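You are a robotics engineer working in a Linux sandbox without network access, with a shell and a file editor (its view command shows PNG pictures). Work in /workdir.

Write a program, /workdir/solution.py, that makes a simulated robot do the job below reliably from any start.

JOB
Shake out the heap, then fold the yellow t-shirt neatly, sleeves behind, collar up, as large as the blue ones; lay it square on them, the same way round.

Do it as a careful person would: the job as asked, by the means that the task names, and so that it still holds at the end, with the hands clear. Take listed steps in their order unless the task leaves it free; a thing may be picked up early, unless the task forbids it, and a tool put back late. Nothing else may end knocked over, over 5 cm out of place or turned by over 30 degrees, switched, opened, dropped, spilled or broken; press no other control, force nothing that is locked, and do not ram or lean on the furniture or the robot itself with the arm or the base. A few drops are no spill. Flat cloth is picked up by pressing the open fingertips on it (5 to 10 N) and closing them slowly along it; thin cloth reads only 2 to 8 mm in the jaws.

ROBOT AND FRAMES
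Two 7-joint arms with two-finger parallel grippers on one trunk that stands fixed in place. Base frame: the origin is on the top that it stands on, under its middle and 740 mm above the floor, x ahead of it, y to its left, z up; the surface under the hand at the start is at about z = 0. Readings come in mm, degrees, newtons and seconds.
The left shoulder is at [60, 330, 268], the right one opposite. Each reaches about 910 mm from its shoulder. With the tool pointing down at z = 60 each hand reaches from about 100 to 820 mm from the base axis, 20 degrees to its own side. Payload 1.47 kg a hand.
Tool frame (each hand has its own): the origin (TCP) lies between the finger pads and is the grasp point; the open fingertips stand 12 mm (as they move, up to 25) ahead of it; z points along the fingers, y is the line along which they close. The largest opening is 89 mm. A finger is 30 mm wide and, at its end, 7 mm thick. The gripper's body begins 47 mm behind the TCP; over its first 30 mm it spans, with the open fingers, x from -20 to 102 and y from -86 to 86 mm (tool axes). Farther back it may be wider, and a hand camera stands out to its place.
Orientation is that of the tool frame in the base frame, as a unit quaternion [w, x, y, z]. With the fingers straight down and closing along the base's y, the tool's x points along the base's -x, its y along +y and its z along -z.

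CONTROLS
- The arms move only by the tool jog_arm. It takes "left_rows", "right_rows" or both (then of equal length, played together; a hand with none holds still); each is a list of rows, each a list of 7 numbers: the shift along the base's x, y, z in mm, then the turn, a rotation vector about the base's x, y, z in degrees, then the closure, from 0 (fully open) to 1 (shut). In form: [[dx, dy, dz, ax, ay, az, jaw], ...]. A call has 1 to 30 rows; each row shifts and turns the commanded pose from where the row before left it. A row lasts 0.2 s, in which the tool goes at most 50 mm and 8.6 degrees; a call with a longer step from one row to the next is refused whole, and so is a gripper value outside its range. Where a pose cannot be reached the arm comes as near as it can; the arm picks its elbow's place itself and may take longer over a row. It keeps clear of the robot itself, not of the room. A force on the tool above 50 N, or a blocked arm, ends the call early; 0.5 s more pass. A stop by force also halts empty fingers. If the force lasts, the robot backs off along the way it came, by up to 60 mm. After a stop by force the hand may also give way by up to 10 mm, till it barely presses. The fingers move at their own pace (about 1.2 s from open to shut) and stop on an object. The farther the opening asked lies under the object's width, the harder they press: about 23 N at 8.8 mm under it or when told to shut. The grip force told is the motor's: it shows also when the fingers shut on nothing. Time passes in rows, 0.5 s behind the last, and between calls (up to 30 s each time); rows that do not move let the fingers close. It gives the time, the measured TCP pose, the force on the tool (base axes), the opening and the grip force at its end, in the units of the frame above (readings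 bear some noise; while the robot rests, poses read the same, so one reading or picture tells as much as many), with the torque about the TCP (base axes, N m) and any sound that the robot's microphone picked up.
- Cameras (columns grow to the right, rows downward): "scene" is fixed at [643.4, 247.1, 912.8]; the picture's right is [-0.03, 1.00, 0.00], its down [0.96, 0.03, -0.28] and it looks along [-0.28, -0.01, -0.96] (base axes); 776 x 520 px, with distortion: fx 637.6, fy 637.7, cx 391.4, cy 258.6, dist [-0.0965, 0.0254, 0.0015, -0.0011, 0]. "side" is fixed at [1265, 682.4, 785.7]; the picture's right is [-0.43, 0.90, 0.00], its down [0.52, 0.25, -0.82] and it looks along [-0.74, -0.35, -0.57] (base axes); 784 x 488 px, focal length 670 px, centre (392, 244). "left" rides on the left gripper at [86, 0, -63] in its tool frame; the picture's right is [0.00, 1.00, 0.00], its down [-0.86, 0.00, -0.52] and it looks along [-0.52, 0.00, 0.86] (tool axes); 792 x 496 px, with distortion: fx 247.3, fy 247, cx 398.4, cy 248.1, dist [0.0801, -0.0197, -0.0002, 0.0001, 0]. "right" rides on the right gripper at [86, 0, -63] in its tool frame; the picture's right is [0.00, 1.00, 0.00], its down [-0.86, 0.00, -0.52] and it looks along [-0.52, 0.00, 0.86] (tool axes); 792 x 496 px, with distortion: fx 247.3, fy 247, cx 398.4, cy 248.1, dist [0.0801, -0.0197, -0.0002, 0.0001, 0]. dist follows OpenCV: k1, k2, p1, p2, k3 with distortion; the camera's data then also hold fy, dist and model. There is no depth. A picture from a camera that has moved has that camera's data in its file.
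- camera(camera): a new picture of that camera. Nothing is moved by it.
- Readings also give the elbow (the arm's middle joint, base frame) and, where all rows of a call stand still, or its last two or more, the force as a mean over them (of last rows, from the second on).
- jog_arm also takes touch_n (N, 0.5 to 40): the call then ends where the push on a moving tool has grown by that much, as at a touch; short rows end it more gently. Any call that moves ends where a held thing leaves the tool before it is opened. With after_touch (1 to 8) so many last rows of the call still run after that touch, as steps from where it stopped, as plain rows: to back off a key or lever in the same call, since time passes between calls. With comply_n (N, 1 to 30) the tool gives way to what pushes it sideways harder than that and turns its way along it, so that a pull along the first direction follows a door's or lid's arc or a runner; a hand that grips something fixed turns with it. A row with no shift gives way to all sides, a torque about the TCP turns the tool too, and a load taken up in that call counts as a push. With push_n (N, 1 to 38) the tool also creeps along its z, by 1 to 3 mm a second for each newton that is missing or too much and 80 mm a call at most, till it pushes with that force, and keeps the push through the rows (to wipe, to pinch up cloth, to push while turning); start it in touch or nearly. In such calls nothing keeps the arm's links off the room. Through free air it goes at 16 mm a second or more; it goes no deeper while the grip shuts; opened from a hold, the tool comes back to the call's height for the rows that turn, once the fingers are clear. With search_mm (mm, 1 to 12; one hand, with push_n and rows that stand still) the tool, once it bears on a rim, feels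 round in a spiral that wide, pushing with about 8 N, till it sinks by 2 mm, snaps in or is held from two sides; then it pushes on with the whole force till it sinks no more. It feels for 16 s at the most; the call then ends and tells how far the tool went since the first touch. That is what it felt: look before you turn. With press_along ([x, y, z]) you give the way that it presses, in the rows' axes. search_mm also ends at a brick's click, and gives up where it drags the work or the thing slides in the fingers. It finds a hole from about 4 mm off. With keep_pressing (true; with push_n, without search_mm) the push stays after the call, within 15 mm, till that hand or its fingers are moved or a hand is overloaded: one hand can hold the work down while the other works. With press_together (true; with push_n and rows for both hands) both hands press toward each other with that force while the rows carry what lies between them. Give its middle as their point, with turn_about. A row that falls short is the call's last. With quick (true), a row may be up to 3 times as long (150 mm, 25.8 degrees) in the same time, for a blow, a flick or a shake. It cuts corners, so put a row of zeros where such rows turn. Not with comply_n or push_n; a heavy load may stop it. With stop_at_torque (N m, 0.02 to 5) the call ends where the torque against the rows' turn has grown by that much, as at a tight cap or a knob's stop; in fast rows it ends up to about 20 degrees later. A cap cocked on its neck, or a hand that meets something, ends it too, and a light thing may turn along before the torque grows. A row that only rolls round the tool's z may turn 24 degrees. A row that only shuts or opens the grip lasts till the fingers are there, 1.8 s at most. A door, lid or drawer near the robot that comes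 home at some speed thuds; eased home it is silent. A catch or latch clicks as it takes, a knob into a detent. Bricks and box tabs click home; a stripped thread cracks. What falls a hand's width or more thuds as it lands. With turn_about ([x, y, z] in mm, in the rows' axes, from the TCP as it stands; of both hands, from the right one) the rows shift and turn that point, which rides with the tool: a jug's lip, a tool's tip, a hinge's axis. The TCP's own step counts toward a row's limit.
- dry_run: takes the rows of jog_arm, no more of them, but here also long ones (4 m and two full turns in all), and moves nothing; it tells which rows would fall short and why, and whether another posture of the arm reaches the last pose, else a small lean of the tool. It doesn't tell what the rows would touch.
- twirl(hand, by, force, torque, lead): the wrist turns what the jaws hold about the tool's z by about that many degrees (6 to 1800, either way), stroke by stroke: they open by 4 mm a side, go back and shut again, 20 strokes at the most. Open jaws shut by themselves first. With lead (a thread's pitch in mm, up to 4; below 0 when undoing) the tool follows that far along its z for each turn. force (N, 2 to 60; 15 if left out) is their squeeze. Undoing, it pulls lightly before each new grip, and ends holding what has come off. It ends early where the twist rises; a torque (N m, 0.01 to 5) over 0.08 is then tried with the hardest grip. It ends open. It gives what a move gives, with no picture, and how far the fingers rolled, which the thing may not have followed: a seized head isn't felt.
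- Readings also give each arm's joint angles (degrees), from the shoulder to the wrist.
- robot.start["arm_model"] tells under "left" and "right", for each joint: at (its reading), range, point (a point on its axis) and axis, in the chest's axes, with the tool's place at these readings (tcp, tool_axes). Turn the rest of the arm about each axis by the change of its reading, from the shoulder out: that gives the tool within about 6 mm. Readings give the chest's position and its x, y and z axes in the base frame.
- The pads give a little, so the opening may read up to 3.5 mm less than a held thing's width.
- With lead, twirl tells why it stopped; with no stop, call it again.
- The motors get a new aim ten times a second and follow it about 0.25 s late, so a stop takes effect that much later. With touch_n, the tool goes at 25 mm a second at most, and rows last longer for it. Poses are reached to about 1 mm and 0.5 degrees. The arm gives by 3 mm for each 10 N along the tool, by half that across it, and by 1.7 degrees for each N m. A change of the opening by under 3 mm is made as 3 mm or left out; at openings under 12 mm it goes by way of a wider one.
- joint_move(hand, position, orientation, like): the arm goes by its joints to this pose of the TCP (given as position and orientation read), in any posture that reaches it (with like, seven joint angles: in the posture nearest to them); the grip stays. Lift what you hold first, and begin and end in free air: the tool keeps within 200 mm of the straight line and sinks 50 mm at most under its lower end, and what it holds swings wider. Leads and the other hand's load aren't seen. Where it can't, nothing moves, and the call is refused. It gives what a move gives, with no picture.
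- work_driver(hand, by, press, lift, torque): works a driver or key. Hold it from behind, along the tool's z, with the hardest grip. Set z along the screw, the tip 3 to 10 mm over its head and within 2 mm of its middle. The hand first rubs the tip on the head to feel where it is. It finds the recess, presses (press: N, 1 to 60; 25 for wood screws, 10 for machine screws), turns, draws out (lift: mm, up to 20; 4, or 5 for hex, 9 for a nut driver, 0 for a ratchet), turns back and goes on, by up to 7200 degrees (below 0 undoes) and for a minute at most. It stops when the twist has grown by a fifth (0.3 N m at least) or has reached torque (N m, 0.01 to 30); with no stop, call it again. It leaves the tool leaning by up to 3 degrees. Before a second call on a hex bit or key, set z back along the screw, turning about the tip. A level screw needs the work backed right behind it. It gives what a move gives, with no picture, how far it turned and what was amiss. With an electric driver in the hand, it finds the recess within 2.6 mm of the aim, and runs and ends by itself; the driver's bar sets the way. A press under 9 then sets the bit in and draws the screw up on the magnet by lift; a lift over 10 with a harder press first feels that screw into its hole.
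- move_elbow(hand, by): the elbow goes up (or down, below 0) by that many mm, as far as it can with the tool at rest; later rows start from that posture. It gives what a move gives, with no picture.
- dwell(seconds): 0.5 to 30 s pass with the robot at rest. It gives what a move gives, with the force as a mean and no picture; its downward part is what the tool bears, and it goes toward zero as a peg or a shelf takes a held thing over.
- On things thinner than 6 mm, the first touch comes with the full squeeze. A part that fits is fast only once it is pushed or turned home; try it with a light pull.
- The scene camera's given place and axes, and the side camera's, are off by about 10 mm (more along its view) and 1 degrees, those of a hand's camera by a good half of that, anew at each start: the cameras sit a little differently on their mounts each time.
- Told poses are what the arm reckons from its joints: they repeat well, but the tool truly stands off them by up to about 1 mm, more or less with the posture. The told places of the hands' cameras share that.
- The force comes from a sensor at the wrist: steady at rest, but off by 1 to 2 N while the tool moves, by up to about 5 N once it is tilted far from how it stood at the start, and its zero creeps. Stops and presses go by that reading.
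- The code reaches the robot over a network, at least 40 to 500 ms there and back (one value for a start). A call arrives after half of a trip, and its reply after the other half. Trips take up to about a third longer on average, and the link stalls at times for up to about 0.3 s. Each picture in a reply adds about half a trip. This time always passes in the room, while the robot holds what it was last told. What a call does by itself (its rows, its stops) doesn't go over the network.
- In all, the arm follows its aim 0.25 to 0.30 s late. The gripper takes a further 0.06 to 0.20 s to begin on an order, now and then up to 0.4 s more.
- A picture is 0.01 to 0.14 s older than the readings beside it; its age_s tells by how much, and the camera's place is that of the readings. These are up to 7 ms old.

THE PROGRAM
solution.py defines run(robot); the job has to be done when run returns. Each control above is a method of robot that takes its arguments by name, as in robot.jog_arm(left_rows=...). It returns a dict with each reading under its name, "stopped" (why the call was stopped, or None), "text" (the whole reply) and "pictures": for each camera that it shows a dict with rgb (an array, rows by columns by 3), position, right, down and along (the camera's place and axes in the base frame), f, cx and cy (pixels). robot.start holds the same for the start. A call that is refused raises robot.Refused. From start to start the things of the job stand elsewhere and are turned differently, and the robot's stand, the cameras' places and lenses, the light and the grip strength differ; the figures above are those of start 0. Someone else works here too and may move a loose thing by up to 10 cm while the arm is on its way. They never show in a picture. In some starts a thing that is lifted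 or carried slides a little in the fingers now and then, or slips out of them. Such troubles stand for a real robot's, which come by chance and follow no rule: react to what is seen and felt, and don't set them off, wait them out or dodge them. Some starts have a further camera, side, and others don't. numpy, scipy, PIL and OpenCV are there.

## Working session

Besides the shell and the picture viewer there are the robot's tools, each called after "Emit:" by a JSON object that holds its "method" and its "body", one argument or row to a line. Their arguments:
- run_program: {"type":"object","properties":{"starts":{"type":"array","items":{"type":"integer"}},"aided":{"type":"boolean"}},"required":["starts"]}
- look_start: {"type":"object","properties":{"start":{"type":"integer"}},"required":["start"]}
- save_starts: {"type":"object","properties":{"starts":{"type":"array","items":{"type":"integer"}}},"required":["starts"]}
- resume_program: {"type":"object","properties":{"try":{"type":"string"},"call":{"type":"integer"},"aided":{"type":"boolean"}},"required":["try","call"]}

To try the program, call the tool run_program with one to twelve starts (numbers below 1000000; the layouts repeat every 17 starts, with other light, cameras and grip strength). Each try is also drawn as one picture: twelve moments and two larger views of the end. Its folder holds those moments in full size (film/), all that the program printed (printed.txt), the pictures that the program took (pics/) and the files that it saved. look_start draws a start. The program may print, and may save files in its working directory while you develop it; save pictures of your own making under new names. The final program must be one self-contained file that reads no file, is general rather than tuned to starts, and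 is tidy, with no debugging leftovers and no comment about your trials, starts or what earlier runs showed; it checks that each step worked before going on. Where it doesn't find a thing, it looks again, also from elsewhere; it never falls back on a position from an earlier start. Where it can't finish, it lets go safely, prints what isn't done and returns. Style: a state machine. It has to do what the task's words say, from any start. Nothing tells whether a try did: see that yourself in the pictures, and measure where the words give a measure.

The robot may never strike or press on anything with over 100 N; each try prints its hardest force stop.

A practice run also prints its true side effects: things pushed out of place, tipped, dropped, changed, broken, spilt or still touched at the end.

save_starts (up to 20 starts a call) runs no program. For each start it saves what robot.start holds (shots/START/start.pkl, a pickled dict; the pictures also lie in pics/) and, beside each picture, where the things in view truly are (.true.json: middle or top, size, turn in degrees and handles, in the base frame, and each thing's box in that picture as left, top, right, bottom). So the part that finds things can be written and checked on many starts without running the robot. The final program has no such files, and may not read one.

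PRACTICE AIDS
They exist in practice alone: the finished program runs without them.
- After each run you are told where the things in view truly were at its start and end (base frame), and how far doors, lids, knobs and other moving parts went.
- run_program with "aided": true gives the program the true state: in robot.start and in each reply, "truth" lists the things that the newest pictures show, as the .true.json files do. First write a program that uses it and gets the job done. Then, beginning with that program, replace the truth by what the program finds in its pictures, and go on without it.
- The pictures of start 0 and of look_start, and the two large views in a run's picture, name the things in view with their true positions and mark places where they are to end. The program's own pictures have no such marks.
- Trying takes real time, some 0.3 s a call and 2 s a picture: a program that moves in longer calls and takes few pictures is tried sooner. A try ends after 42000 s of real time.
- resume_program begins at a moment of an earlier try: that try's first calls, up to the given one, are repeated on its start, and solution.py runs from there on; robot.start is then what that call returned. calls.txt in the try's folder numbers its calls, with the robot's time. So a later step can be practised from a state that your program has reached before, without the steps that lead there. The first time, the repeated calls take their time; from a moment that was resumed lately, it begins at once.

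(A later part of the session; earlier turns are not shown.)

View /tmp/m.jpg

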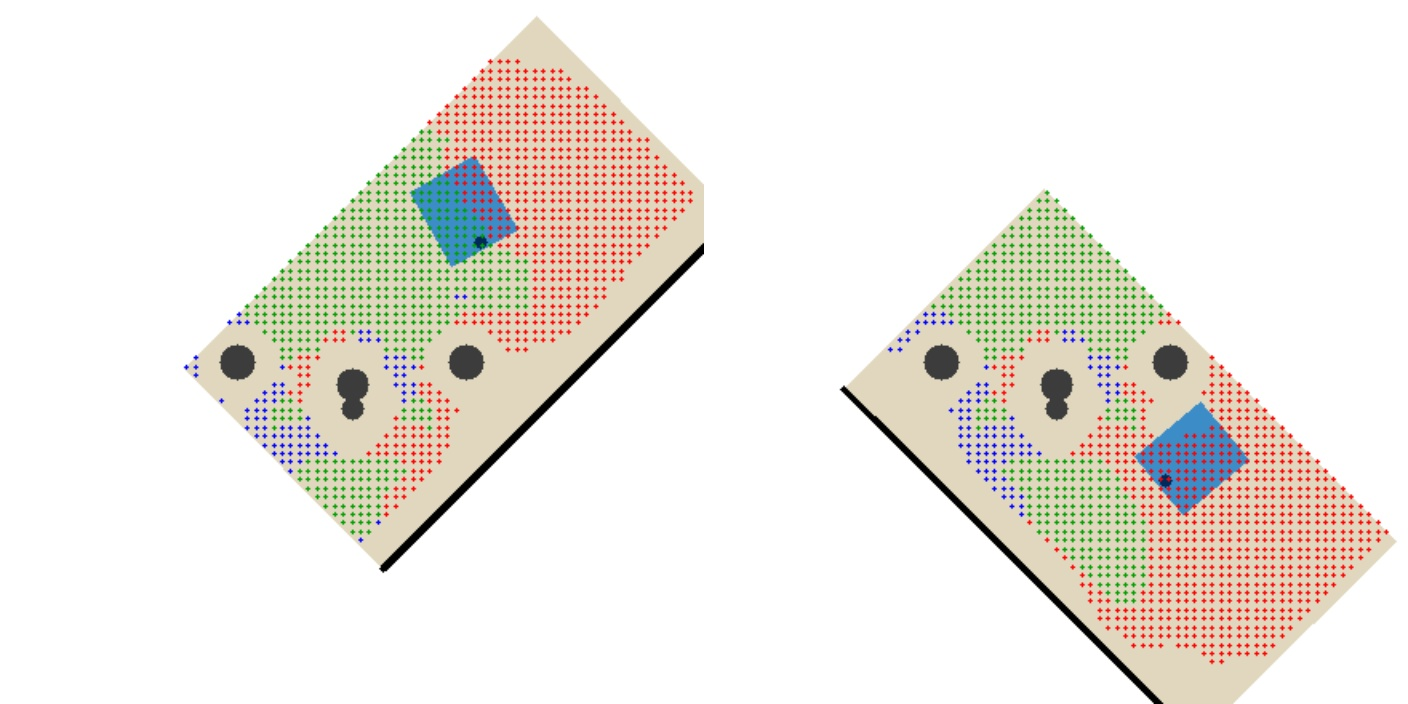

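```bash
cd /workdir; export OPENBLAS_NUM_THREADS=1; python - <<'E'
import sys; sys.path.insert(0,'/workdir/dev')
from lib import *
R=list(recs('/workdir/runs/031_start110/log.pkl'))
print(start(110)['arm_model']['left']['range'])
for n,(name,k,r) in enumerate(R,1):
    if 40<n<62 and name=='jog_arm': print(n,len(k.get('left_rows',[])),np.round(r['left_position']),np.round(r['left_joint angles']),np.round(r['right_position']),np.round(r['right_joint angles']),r['stopped'])
E
grep -a -h GO_ON runs/031_*/printed.txt runs/025_*/printed.txt | cut -c1-250 | head -40; ls runs/031_start110/*.pkl
```

```text
[[-175.0, 175.0], [-116.0, 118.0], [-175.0, 175.0], [-3.0, 181.0], [-175.0, 175.0], [-95.0, 178.0], [-175.0, 175.0]]
44 5 [642. 526.  34.] [-27.  46.  10.  83.  -3.  57.  99.] [560. 330.  33.] [ 52.  72.  -0.  66.  -3. -17.   6.] None
45 4 [626. 518.  28.] [-28.  43.  10.  90.  -2.  54.  99.] [549. 340.  29.] [ 55.  74.  -2.  65.  -1. -17.   6.] None
46 4 [636. 484. 153.] [-26.  33.  11.  83.  -0.  70.  96.] [552. 302. 150.] [ 52.  51.  -2.  86.  -8. -14.   1.] None
47 7 [825. 332. 486.] [-17.  32.  25.  56.  -4.  45.  61.] [750. 157. 486.] [ 17.  52.  43.  40. -30.  28. -24.] None
48 9 [851. 387. 485.] [-13.  52.  23.  21.  -6.  61.  55.] [722. 100. 485.] [ -2.  37.  50.  71. -27.  17. -22.] None
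49 1 [850. 398. 485.] [-14.  50.  23.  23.  -4.  60.  54.] [722. 129. 486.] [  5.  40.  46.  64. -29.  19. -19.] None
50 8 [850. 398. 122.] [-26.  54.  28.  83.   1.   1.  41.] [722. 130. 123.] [ 21.  61.  12.  80. -27. -27. -13.] None
51 3 [850. 398. 124.] [-26.  54.  28.  83.   2.   1.  41.] [722. 129. 126.] [ 21.  61.  12.  80. -27. -27. -13.] None
52 3 [850. 398. 144.] [-26.  52.  27.  83.   2.   3.  42.] [722. 130. 137.] [ 21.  59.  12.  81. -27. -26. -13.] None
  GO_ON key 0 strain 5.9 (planned 5.9) dq {'l': [-2, 0, 2, 0, 1, 0, -1], 'r': [0, 0, 0, 0, 1, 0, 0]} {'l': [44, -22, -23, 152, -3, 62, 27], 'r': [23, 25, 15, 110, 36, 26, 100]}
  GO_ON key 0 strain 8.6 (planned 8.6) dq {'l': [-2, 0, 2, 0, 0, 0, 0], 'r': [-6, 1, 6, 0, 1, 0, -1]} {'l': [40, -13, -14, 146, 9, 53, 32], 'r': [88, -14, -15, 146, -15, 69, -11]}
  GO_ON key 2 strain 8.3 (planned 8.6) dq {'l': [-2, 0, 2, 0, 1, 0, 0], 'r': [-4, 0, 3, 0, 1, 0, -1]} {'l': [43, -15, -6, 149, 4, 36, 38], 'r': [79, -14, -16, 142, -9, 76, -8]}
  GO_ON key 4 strain 8.3 (planned 8.3) dq {'l': [0, 0, 0, 0, 1, 0, -1], 'r': [1, 0, 0, 0, 0, 0, 1]} {'l': [62, 34, 9, 53, -40, 45, 88], 'r': [37, -61, -15, 111, -11, 123, 22]}
  GO_ON key 0 strain 5.4 (planned 5.4) dq {'l': [-3, 0, 3, 0, 1, 0, -1], 'r': [0, 0, 0, 0, 0, 0, 0]} {'l': [84, -24, -12, 154, -1, 77, 2], 'r': [59, -43, 16, 166, 9, 82, -6]}
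  GO_ON key 0 strain 1.7 (planned 1.7) dq {'l': [-15, 0, 14, 0, 0, 0, 0], 'r': [0, 0, 0, 0, 0, 0, 0]} {'l': [59, 0, -32, 138, -6, 28, 21], 'r': [25, 39, -11, 78, 14, 68, 102]}
  GO_ON key 5 strain 86.6 (planned 1.2) dq {'l': [2, 12, 4, -26, 5, 19, -8], 'r': [-5, 2, 4, 7, 1, -15, -3]} {'l': [-13, 52, 23, 21, -6, 61, 55], 'r': [-2, 37, 50, 71, -27, 17, -22]}
  GO_ON key 5 strain 1.8 (planned 3.3) dq {'l': [-17, 34, 10, -16, 15, 11, -32], 'r': [-6, -7, 7, 11, 22, 0, 13]} {'l': [26, -7, 52, 134, 166, 57, 57], 'r': [66, -86, -31, 119, -30, 116, -77]}
  GO_ON key 0 strain 5.1 (planned 5.1) dq {'l': [-4, 0, 4, 0, 0, 0, -1], 'r': [-1, 0, 1, 0, 0, 0, -1]} {'l': [88, 5, -12, 136, -120, 16, -72], 'r': [11, -12, -36, 148, 12, 84, -2]}
  GO_ON key 5 strain 0.2 (planned 0.9) dq {'l': [8, -12, -2, 16, -6, 0, 10], 'r': [12, 19, -4, -24, -11, 5, 7]} {'l': [2, 18, -5, 87, -26, 25, 83], 'r': [23, 27, 23, 72, -29, 39, -2]}
  GO_ON key 0 strain 5.9 (planned 4.7) dq {'l': [-1, 0, 1, 0, 0, 0, 0], 'r': [0, 0, 0, 0, 0, 0, -1]} {'l': [-48, -30, 16, 158, 13, 82, -6], 'r': [44, 48, 5, 74, 3, 26, 9]}
  GO_ON key 0 strain 0.0 (planned 0.1) dq {'l': [-37, 0, 38, 0, -10, 1, 7], 'r': [1, 0, -2, 0, 1, 0, -1]} {'l': [8, 12, 19, 120, -15, 51, 16], 'r': [81, 38, -8, 84, 6, 45, -74]}
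  GO_ON key 0 strain 8.6 (planned 8.6) dq {'l': [1, 0, -1, 0, 0, 0, 0], 'r': [1, 0, -1, 0, 0, 0, 0]} {'l': [10, -23, 2, 155, -6, 80, 2], 'r': [35, 29, 9, 95, -4, 50, 67]}
  GO_ON key 5 strain 10.4 (planned 4.5) dq {'l': [11, 8, -8, -18, -8, -3, -9], 'r': [17, -13, 0, 15, 12, 15, -17]} {'l': [147, -83, -43, 82, -56, 117, -166], 'r': [79, 12, -50, 108, -117, 32, 8]}
  GO_ON key 0 strain 0.7 (planned 0.7) dq {'l': [26, 0, -26, 0, 0, 0, 0], 'r': [-2, -1, 3, 0, -2, 0, 1]} {'l': [72, 0, -6, 135, 8, 39, 80], 'r': [69, 23, -45, 109, 16, 60, 41]}
  GO_ON key 5 strain 7.0 (planned 1.7) dq {'l': [1, -15, 3, 23, 6, -10, -3], 'r': [-9, 12, 9, -19, 4, 3, 11]} {'l': [-21, 24, 22, 82, 41, 29, 160], 'r': [59, 35, -60, 89, -66, -55, -101]}
  GO_ON key 5 strain 0.1 (planned 0.7) dq {'l': [6, -10, -1, 16, -4, -5, 9], 'r': [5, 14, -1, -19, -5, 5, 6]} {'l': [-8, 23, 6, 75, -11, 41, 69], 'r': [32, 24, 3, 72, -6, 43, -21]}
  GO_ON key 5 strain 3.6 (planned 0.3) dq {'l': [0, 0, 4, -6, 4, 15, 3], 'r': [0, 11, 6, -8, 2, -15, 0]} {'l': [-2, 36, -23, 45, 19, 78, 42], 'r': [37, 31, 2, 76, 11, 12, -30]}
  GO_ON key 5 strain 0.2 (planned 0.6) dq {'l': [10, -11, -1, 17, -7, -4, 9], 'r': [-1, 16, 1, -23, -1, 7, 7]} {'l': [3, 26, -16, 66, -9, 56, 78], 'r': [50, 38, -19, 58, 20, 38, 120]}
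  GO_ON key 5 strain 1.4 (planned 1.3) dq {'l': [7, -12, 0, 18, -2, -9, 2], 'r': [3, 14, -1, -20, -1, 7, 3]} {'l': [-7, 23, -9, 81, 35, 28, 22], 'r': [44, 31, -4, 69, -11, 32, -13]}
  GO_ON key 4 strain 6.3 (planned 3.5) dq {'l': [0, -2, 0, 1, 1, 1, 0], 'r': [6, -3, 3, -2, -1, 3, 7]} {'l': [19, -50, 47, 125, 69, 58, 141], 'r': [113, -84, -29, 93, -24, 149, -153]}
  GO_ON key 0 strain 7.0 (planned 7.0) dq {'l': [-1, 0, 1, 0, 0, 0, 0], 'r': [-1, 0, 1, 0, 0, 0, 0]} {'l': [58, 16, 20, 113, 0, 83, 6], 'r': [10, -16, -12, 148, 7, 74, 7]}
  GO_ON key 0 strain 8.8 (planned 8.8) dq {'l': [-2, 0, 2, 0, 1, 0, -1], 'r': [-10, 0, 10, 0, -1, 0, 0]} {'l': [23, -20, 0, 157, -15, 34, 22], 'r': [86, 4, 7, 132, -34, 39, 61]}
  GO_ON key 5 strain 1183.4 (planned 3.1) dq {'l': [-2, 1, 5, 5, 7, -17, -6], 'r': [0, -3, -1, 0, 9, 5, 3]} {'l': [23, -51, 51, 128, 59, 43, -9], 'r': [25, -46, -23, 114, -11, 112, -104]}
  GO_ON key 5 strain 2.9 (planned 1183.4) dq {'l': [3, -1, -5, -4, -8, 17, 7], 'r': [0, 3, 1, -1, -9, -5, -3]} {'l': [26, -52, 45, 123, 51, 59, -3], 'r': [25, -42, -22, 113, -20, 107, -106]}
runs/031_start110/course83901.pkl
runs/031_start110/log.pkl
runs/031_start110/seen.pkl
```

```bash
cd /workdir; export OPENBLAS_NUM_THREADS=1; python - <<'E'
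import sys; sys.path.insert(0,'/workdir/dev')
import lib
from lib import *
c=pickle.load(open('runs/031_start110/course83901.pkl','rb'))
for k in (3,4,5,6,7,8,9): print(k,{h:(p.round(),f[:,2].round(2)*10) for h,(p,f) in c.poses(k).items()})
R=list(recs('/workdir/runs/031_start110/log.pkl'))
arm=c.planner.arms['left']
for n in (46,47):
    r=R[n][2]; q=np.radians(r['left_joint angles']); p,f=arm.pose(q[None]); print(p.round(1),f[0][:,2]*10,np.array(r['left_position'])+25*f[0][:,2])
q=np.radians(R[46][2]['left_joint angles'])[None]; p,f=arm.pose(q)
for s in np.linspace(0,1,9):
    q,m=arm.follow(q,p+s*(np.array([851,387,485])-[825,332,486]),f,3); print(np.degrees(q[0]).round(),m.round(1))
for a in range(10,80,5):
    q=np.zeros((1,7)); q[0,3]=np.radians(a); t,s=arm.chain(q); w=t[0,4]@arm.points[5]+s[0,4]; print(a,norm(w-arm.points[1]).round(),end=' | ')
E
```

```text
3 {'left': (array([716., 338., 349.]), array([ 3.2, -1. , -9.4])), 'right': (array([662., 219., 361.]), array([ 6.7,  7. , -2.2]))}
4 {'left': (array([834., 311., 468.]), array([ 7.5, -1.5, -6.5])), 'right': (array([776., 193., 476.]), array([ 6.6,  6.5, -3.9]))}
5 {'left': (array([868., 380., 470.]), array([ 8. ,  0.1, -6. ])), 'right': (array([742., 123., 475.]), array([ 6.4,  5.5, -5.4]))}
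6 {'left': (array([730., 452., 333.]), array([ 1.3,  3.7, -9.2])), 'right': (array([613., 190., 336.]), array([ 1.7,  5.6, -8.1]))}
7 {'left': (array([563., 526., 179.]), array([-7.5,  3.8, -5.4])), 'right': (array([447., 264., 178.]), array([-2.8,  4.7, -8.4]))}
8 {'left': (array([435., 583.,  58.]), array([-6.4, -1. , -7.7])), 'right': (array([319., 322.,  54.]), array([-2.7,  2.9, -9.2]))}
9 {'left': (array([393., 591.,  16.]), array([-2.3, -5.1, -8.3])), 'right': (array([285., 348.,  12.]), array([-0.6,  2.7, -9.6]))}
[[843.3 328.1 469.5]] [ 7.4 -1.5 -6.5] [843.6 328.5 469.6]
[[869.8 383.4 468.9]] [ 7.4 -1.5 -6.5] [869.7 383.4 468.4]
[-17.  32.  25.  56.  -4.  45.  61.] [0.]
[-17.  33.  25.  54.  -4.  46.  60.] [0.]
[-18.  35.  25.  52.  -4.  47.  59.] [0.]
[-18.  36.  25.  50.  -4.  48.  59.] [0.]
[-17.  38.  25.  47.  -4.  49.  58.] [0.]
[-17.  40.  25.  44.  -5.  51.  57.] [0.]
[-17.  42.  25.  40.  -5.  52.  57.] [0.]
[-16.  44.  25.  36.  -5.  54.  56.] [0.]
[-14.  49.  24.  27.  -5.  58.  56.] [0.2]
10 645.0 | 15 647.0 | 20 649.0 | 25 649.0 | 30 648.0 | 35 645.0 | 40 642.0 | 45 637.0 | 50 631.0 | 55 624.0 | 60 615.0 | 65 606.0 | 70 595.0 | 75 583.0 | 
```

```bash
cd /workdir; export OPENBLAS_NUM_THREADS=1; cp -r src /tmp/src_031; cat > /tmp/p6.py <<'E'
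import sys; sys.path.insert(0,'/workdir/dev')
from views import *
import re,os
def collect():
    out=[]
    for run,no in [('019_start3',3),('025_start36',36),('025_start43',43),('025_start35',35),('025_start38',38),('025_start34',34),('031_start111',111),('031_start113',113),('031_start106',106)]:
        lines=open(f'/workdir/runs/{run}/printed.txt',errors='ignore').read().split('\n'); last=0; V=None
        for i,l in enumerate(lines):
            m=re.match(r'(\d+) camera',l)
            if m: last=int(m[1])
            m=re.search(r'PILE \[([^\]]*)\] ([\d.]+)',l)
            if m: pile=Box(np.array(m[1].split(),float),float(m[2]),(215,244),41)
            if 'PACKET at' in l or (no==106 and 'not neat' in l):
                V=V or run_views(run,no)
                vs=[(load(),t) for n,cam,load,t in V if last-3<n<=last]; T=[t for t in vs[0][1] or [] if 'yellow' in t['name']]
                m=re.search(r'own \[([^\]]*)\] ([\d.]+)',l)
                if m: own=np.array(m[1].split()+[0],float); ang=float(m[2])
                elif no==106: own,ang=np.array(T[0]['centre'])*[1,1,0],95
                else: continue
                m=re.search(r'pile \[([^\]]*)\] ([\d.]+)',l)
                if m: pile=Box(np.array(m[1].split()+[0],float),float(m[2]),(215,244),41)
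                out.append((no,last,own,ang,(pile.origin,pile.angle),T and T[0],[v.__dict__ for v,_ in vs[:2]]))
    return out
if not os.path.exists('/workdir/data/packs2.pkl'): pickle.dump(collect(),open('/workdir/data/packs2.pkl','wb'))
def packs():
    for no,n,own,ang,pile,T,vs in pickle.load(open('/workdir/data/packs2.pkl','rb')):
        views=[]
        for d in vs: v=View.__new__(View); v.__dict__.update(d); views.append(v)
        room=Room(*ROOMS[no%17]); room.pile=Box(*pile,(215,244),41); e=Eyes.__new__(Eyes); e.room=room
        o=e.yellow(own,400,views[:1],PACKET_HEIGHT,OVERHANG); yield no,n,o,o.box().facing(ang),views,room,T
if __name__=='__main__':
    ims=[]
    for no,n,o,b,views,room,T in packs():
        v=views[0]; h=room.ground(b.origin)+PACKET_HEIGHT; line=np.arange(-160,160,1.)
        cells=b.at(np.stack(np.meshgrid(line,-line),-1))+h*UP; im=cv2.remap(v.rgb,v.project(cells),None,cv2.INTER_CUBIC)
        sh=cv2.GaussianBlur(np.log(im.mean(2,dtype=np.float32)+5),(0,0),1.6); dark=cv2.morphologyEx(sh,cv2.MORPH_BLACKHAT,cv2.getStructuringElement(cv2.MORPH_ELLIPSE,(15,15)))
        inner=(o.inside(cells)>10)&(-line[:,None]<b.size[1]/2-95)
        print(no,n,b.size,'fill %.3f'%(o.area/b.size.prod()),'corners',(-o.inside(b.corners())).round(),'out %.0f'%b.outside(o.rim).max(),'top',T and T['top_z'],'dark',[(dark[inner]>t).sum() for t in (.08,.12,.2)],'tips %.0f'%(b.local(o.rim)[:,1].max()-b.size[1]/2))
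        im=np.clip(im[...,::-1]*(150/np.median(im.max(2))),0,255).astype('u1').copy(); im[inner&(dark>.12)]=(0,0,255); s=(b.size/2).astype(int); cv2.rectangle(im,tuple(map(int,160-s)),tuple(map(int,160+s)),(255,255,255),1); cv2.putText(im,f'{no} {n}',(5,20),0,.6,(255,255,255),2); ims.append(im)
    while len(ims)%5: ims.append(ims[0]*0)
    cv2.imwrite('/tmp/m.jpg',np.vstack([np.hstack(ims[i:i+5]) for i in range(0,len(ims),5)]))
E
python /tmp/p6.py
```

```text
3 276 [206.6 229.9] fill 0.998 corners [ 7. 10. 10.  1.] out 5 top 39.0 dark [np.int64(44), np.int64(0), np.int64(0)] tips 5
3 296 [206.3 204.4] fill 0.996 corners [ 6.  6.  3. 18.] out 16 top 78.0 dark [np.int64(50), np.int64(0), np.int64(0)] tips 16
3 301 [206.4 204.4] fill 0.996 corners [ 7.  6.  4. 19.] out 17 top 78.0 dark [np.int64(29), np.int64(0), np.int64(0)] tips 17
3 314 [199.8 223.9] fill 1.001 corners [ 9.  6. 12.  5.] out 6 top 75.0 dark [np.int64(727), np.int64(452), np.int64(148)] tips 6
36 192 [228.1 232.4] fill 0.982 corners [11.  7. 15. 22.] out 7 top 42.0 dark [np.int64(116), np.int64(2), np.int64(0)] tips 7
36 227 [243.4 234.5] fill 0.963 corners [15.  8. 24. 30.] out 8 top 88.0 dark [np.int64(338), np.int64(59), np.int64(0)] tips 8
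36 247 [250.8 228.4] fill 0.965 corners [14. 17. 22. 25.] out 7 top 83.0 dark [np.int64(226), np.int64(22), np.int64(0)] tips 7
36 263 [250.  232.1] fill 0.965 corners [17. 12. 28. 18.] out 8 top 90.0 dark [np.int64(225), np.int64(47), np.int64(0)] tips 8
36 288 [250.4 232.4] fill 0.966 corners [13. 10. 26. 27.] out 6 top 81.0 dark [np.int64(86), np.int64(9), np.int64(0)] tips 6
43 261 [221.4 227.2] fill 0.983 corners [ 8.  4. 20.  9.] out 6 top 39.0 dark [np.int64(363), np.int64(76), np.int64(0)] tips 6
43 291 [233.7 225.6] fill 0.972 corners [12. 12. 26. 13.] out 11 top 81.0 dark [np.int64(68), np.int64(35), np.int64(21)] tips 11
35 159 [232.1 229.7] fill 0.978 corners [ 9.  8. 25.  3.] out 8 top 42.0 dark [np.int64(221), np.int64(5), np.int64(0)] tips 8
35 177 [230.7 233.2] fill 0.973 corners [ 7. 10. 20. 16.] out 7 top 77.0 dark [np.int64(59), np.int64(0), np.int64(0)] tips 7
35 193 [228.8 232.2] fill 0.982 corners [ 4.  8. 22. 13.] out 11 top 80.0 dark [np.int64(275), np.int64(0), np.int64(0)] tips 11
35 212 [229.  224.8] fill 0.981 corners [-0.  8. 23. 18.] out 13 top 88.0 dark [np.int64(428), np.int64(65), np.int64(0)] tips 13
35 228 [233.1 232.1] fill 0.981 corners [ 2.  6. 29. 10.] out 7 top 85.0 dark [np.int64(5), np.int64(0), np.int64(0)] tips 7
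35 240 [244.4 234.7] fill 0.964 corners [ 7.  5. 35. 13.] out 8 top 79.0 dark [np.int64(15), np.int64(0), np.int64(0)] tips 8
35 451 [232.4 208.3] fill 0.975 corners [13.  8. 15. 10.] out 10 top 56.0 dark [np.int64(920), np.int64(434), np.int64(85)] tips 10
35 468 [230.7 228.1] fill 0.971 corners [14. 14. 19. 23.] out 9 top 83.0 dark [np.int64(50), np.int64(0), np.int64(0)] tips 9
35 483 [232.8 222.5] fill 0.980 corners [ 4.  8. 22. 21.] out 9 top 80.0 dark [np.int64(295), np.int64(17), np.int64(0)] tips 9
34 235 [224.4 227.2] fill 0.992 corners [ 8.  7. 13.  2.] out 7 top 39.0 dark [np.int64(42), np.int64(0), np.int64(0)] tips 7
34 253 [225.1 224. ] fill 0.982 corners [-0.  5.  9. 17.] out 10 top 79.0 dark [np.int64(220), np.int64(57), np.int64(0)] tips 10
34 274 [232.8 227.4] fill 1.013 corners [ 6. -9. 12. 10.] out 15 top 82.0 dark [np.int64(72), np.int64(3), np.int64(0)] tips 7
34 290 [238.3 228.5] fill 0.983 corners [-1.  6. 14. 11.] out 9 top 78.0 dark [np.int64(171), np.int64(21), np.int64(0)] tips 9
34 309 [242.  233.2] fill 0.997 corners [ 8. -6. 16.  8.] out 14 top 83.0 dark [np.int64(275), np.int64(8), np.int64(0)] tips 7
34 324 [239.7 229.7] fill 0.980 corners [-1.  7. 20. 16.] out 11 top 77.0 dark [np.int64(411), np.int64(159), np.int64(70)] tips 11
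34 343 [246.4 234.8] fill 0.993 corners [ 9. -5. 21.  8.] out 14 top 77.0 dark [np.int64(231), np.int64(38), np.int64(0)] tips 7
34 360 [250.9 229.1] fill 0.987 corners [ 2.  7. 17.  3.] out 11 top 79.0 dark [np.int64(1033), np.int64(414), np.int64(202)] tips 7
111 192 [207.7 225.4] fill 0.983 corners [ 6.  8. 19. 15.] out 2 top 42.0 dark [np.int64(151), np.int64(10), np.int64(0)] tips 1
111 212 [226.  233.4] fill 0.963 corners [ 0. 30. 33. 19.] out 9 top 101.0 dark [np.int64(1442), np.int64(1226), np.int64(981)] tips 7
111 235 [233.8 241.8] fill 0.952 corners [ 9. 35. 27. 22.] out 11 top 94.0 dark [np.int64(1385), np.int64(960), np.int64(355)] tips 11
113 287 [210.2 239.2] fill 0.975 corners [ 5.  7. 26. 17.] out 5 top 36.0 dark [np.int64(32), np.int64(0), np.int64(0)] tips 4
113 304 [222.9 227.6] fill 0.991 corners [ 8.  4. 13. 19.] out 7 top 75.0 dark [np.int64(14), np.int64(0), np.int64(0)] tips 7
106 239 [184.8 230. ] fill 0.994 corners [5. 4. 9. 9.] out 6 top 41.0 dark [np.int64(579), np.int64(194), np.int64(36)] tips 6
```

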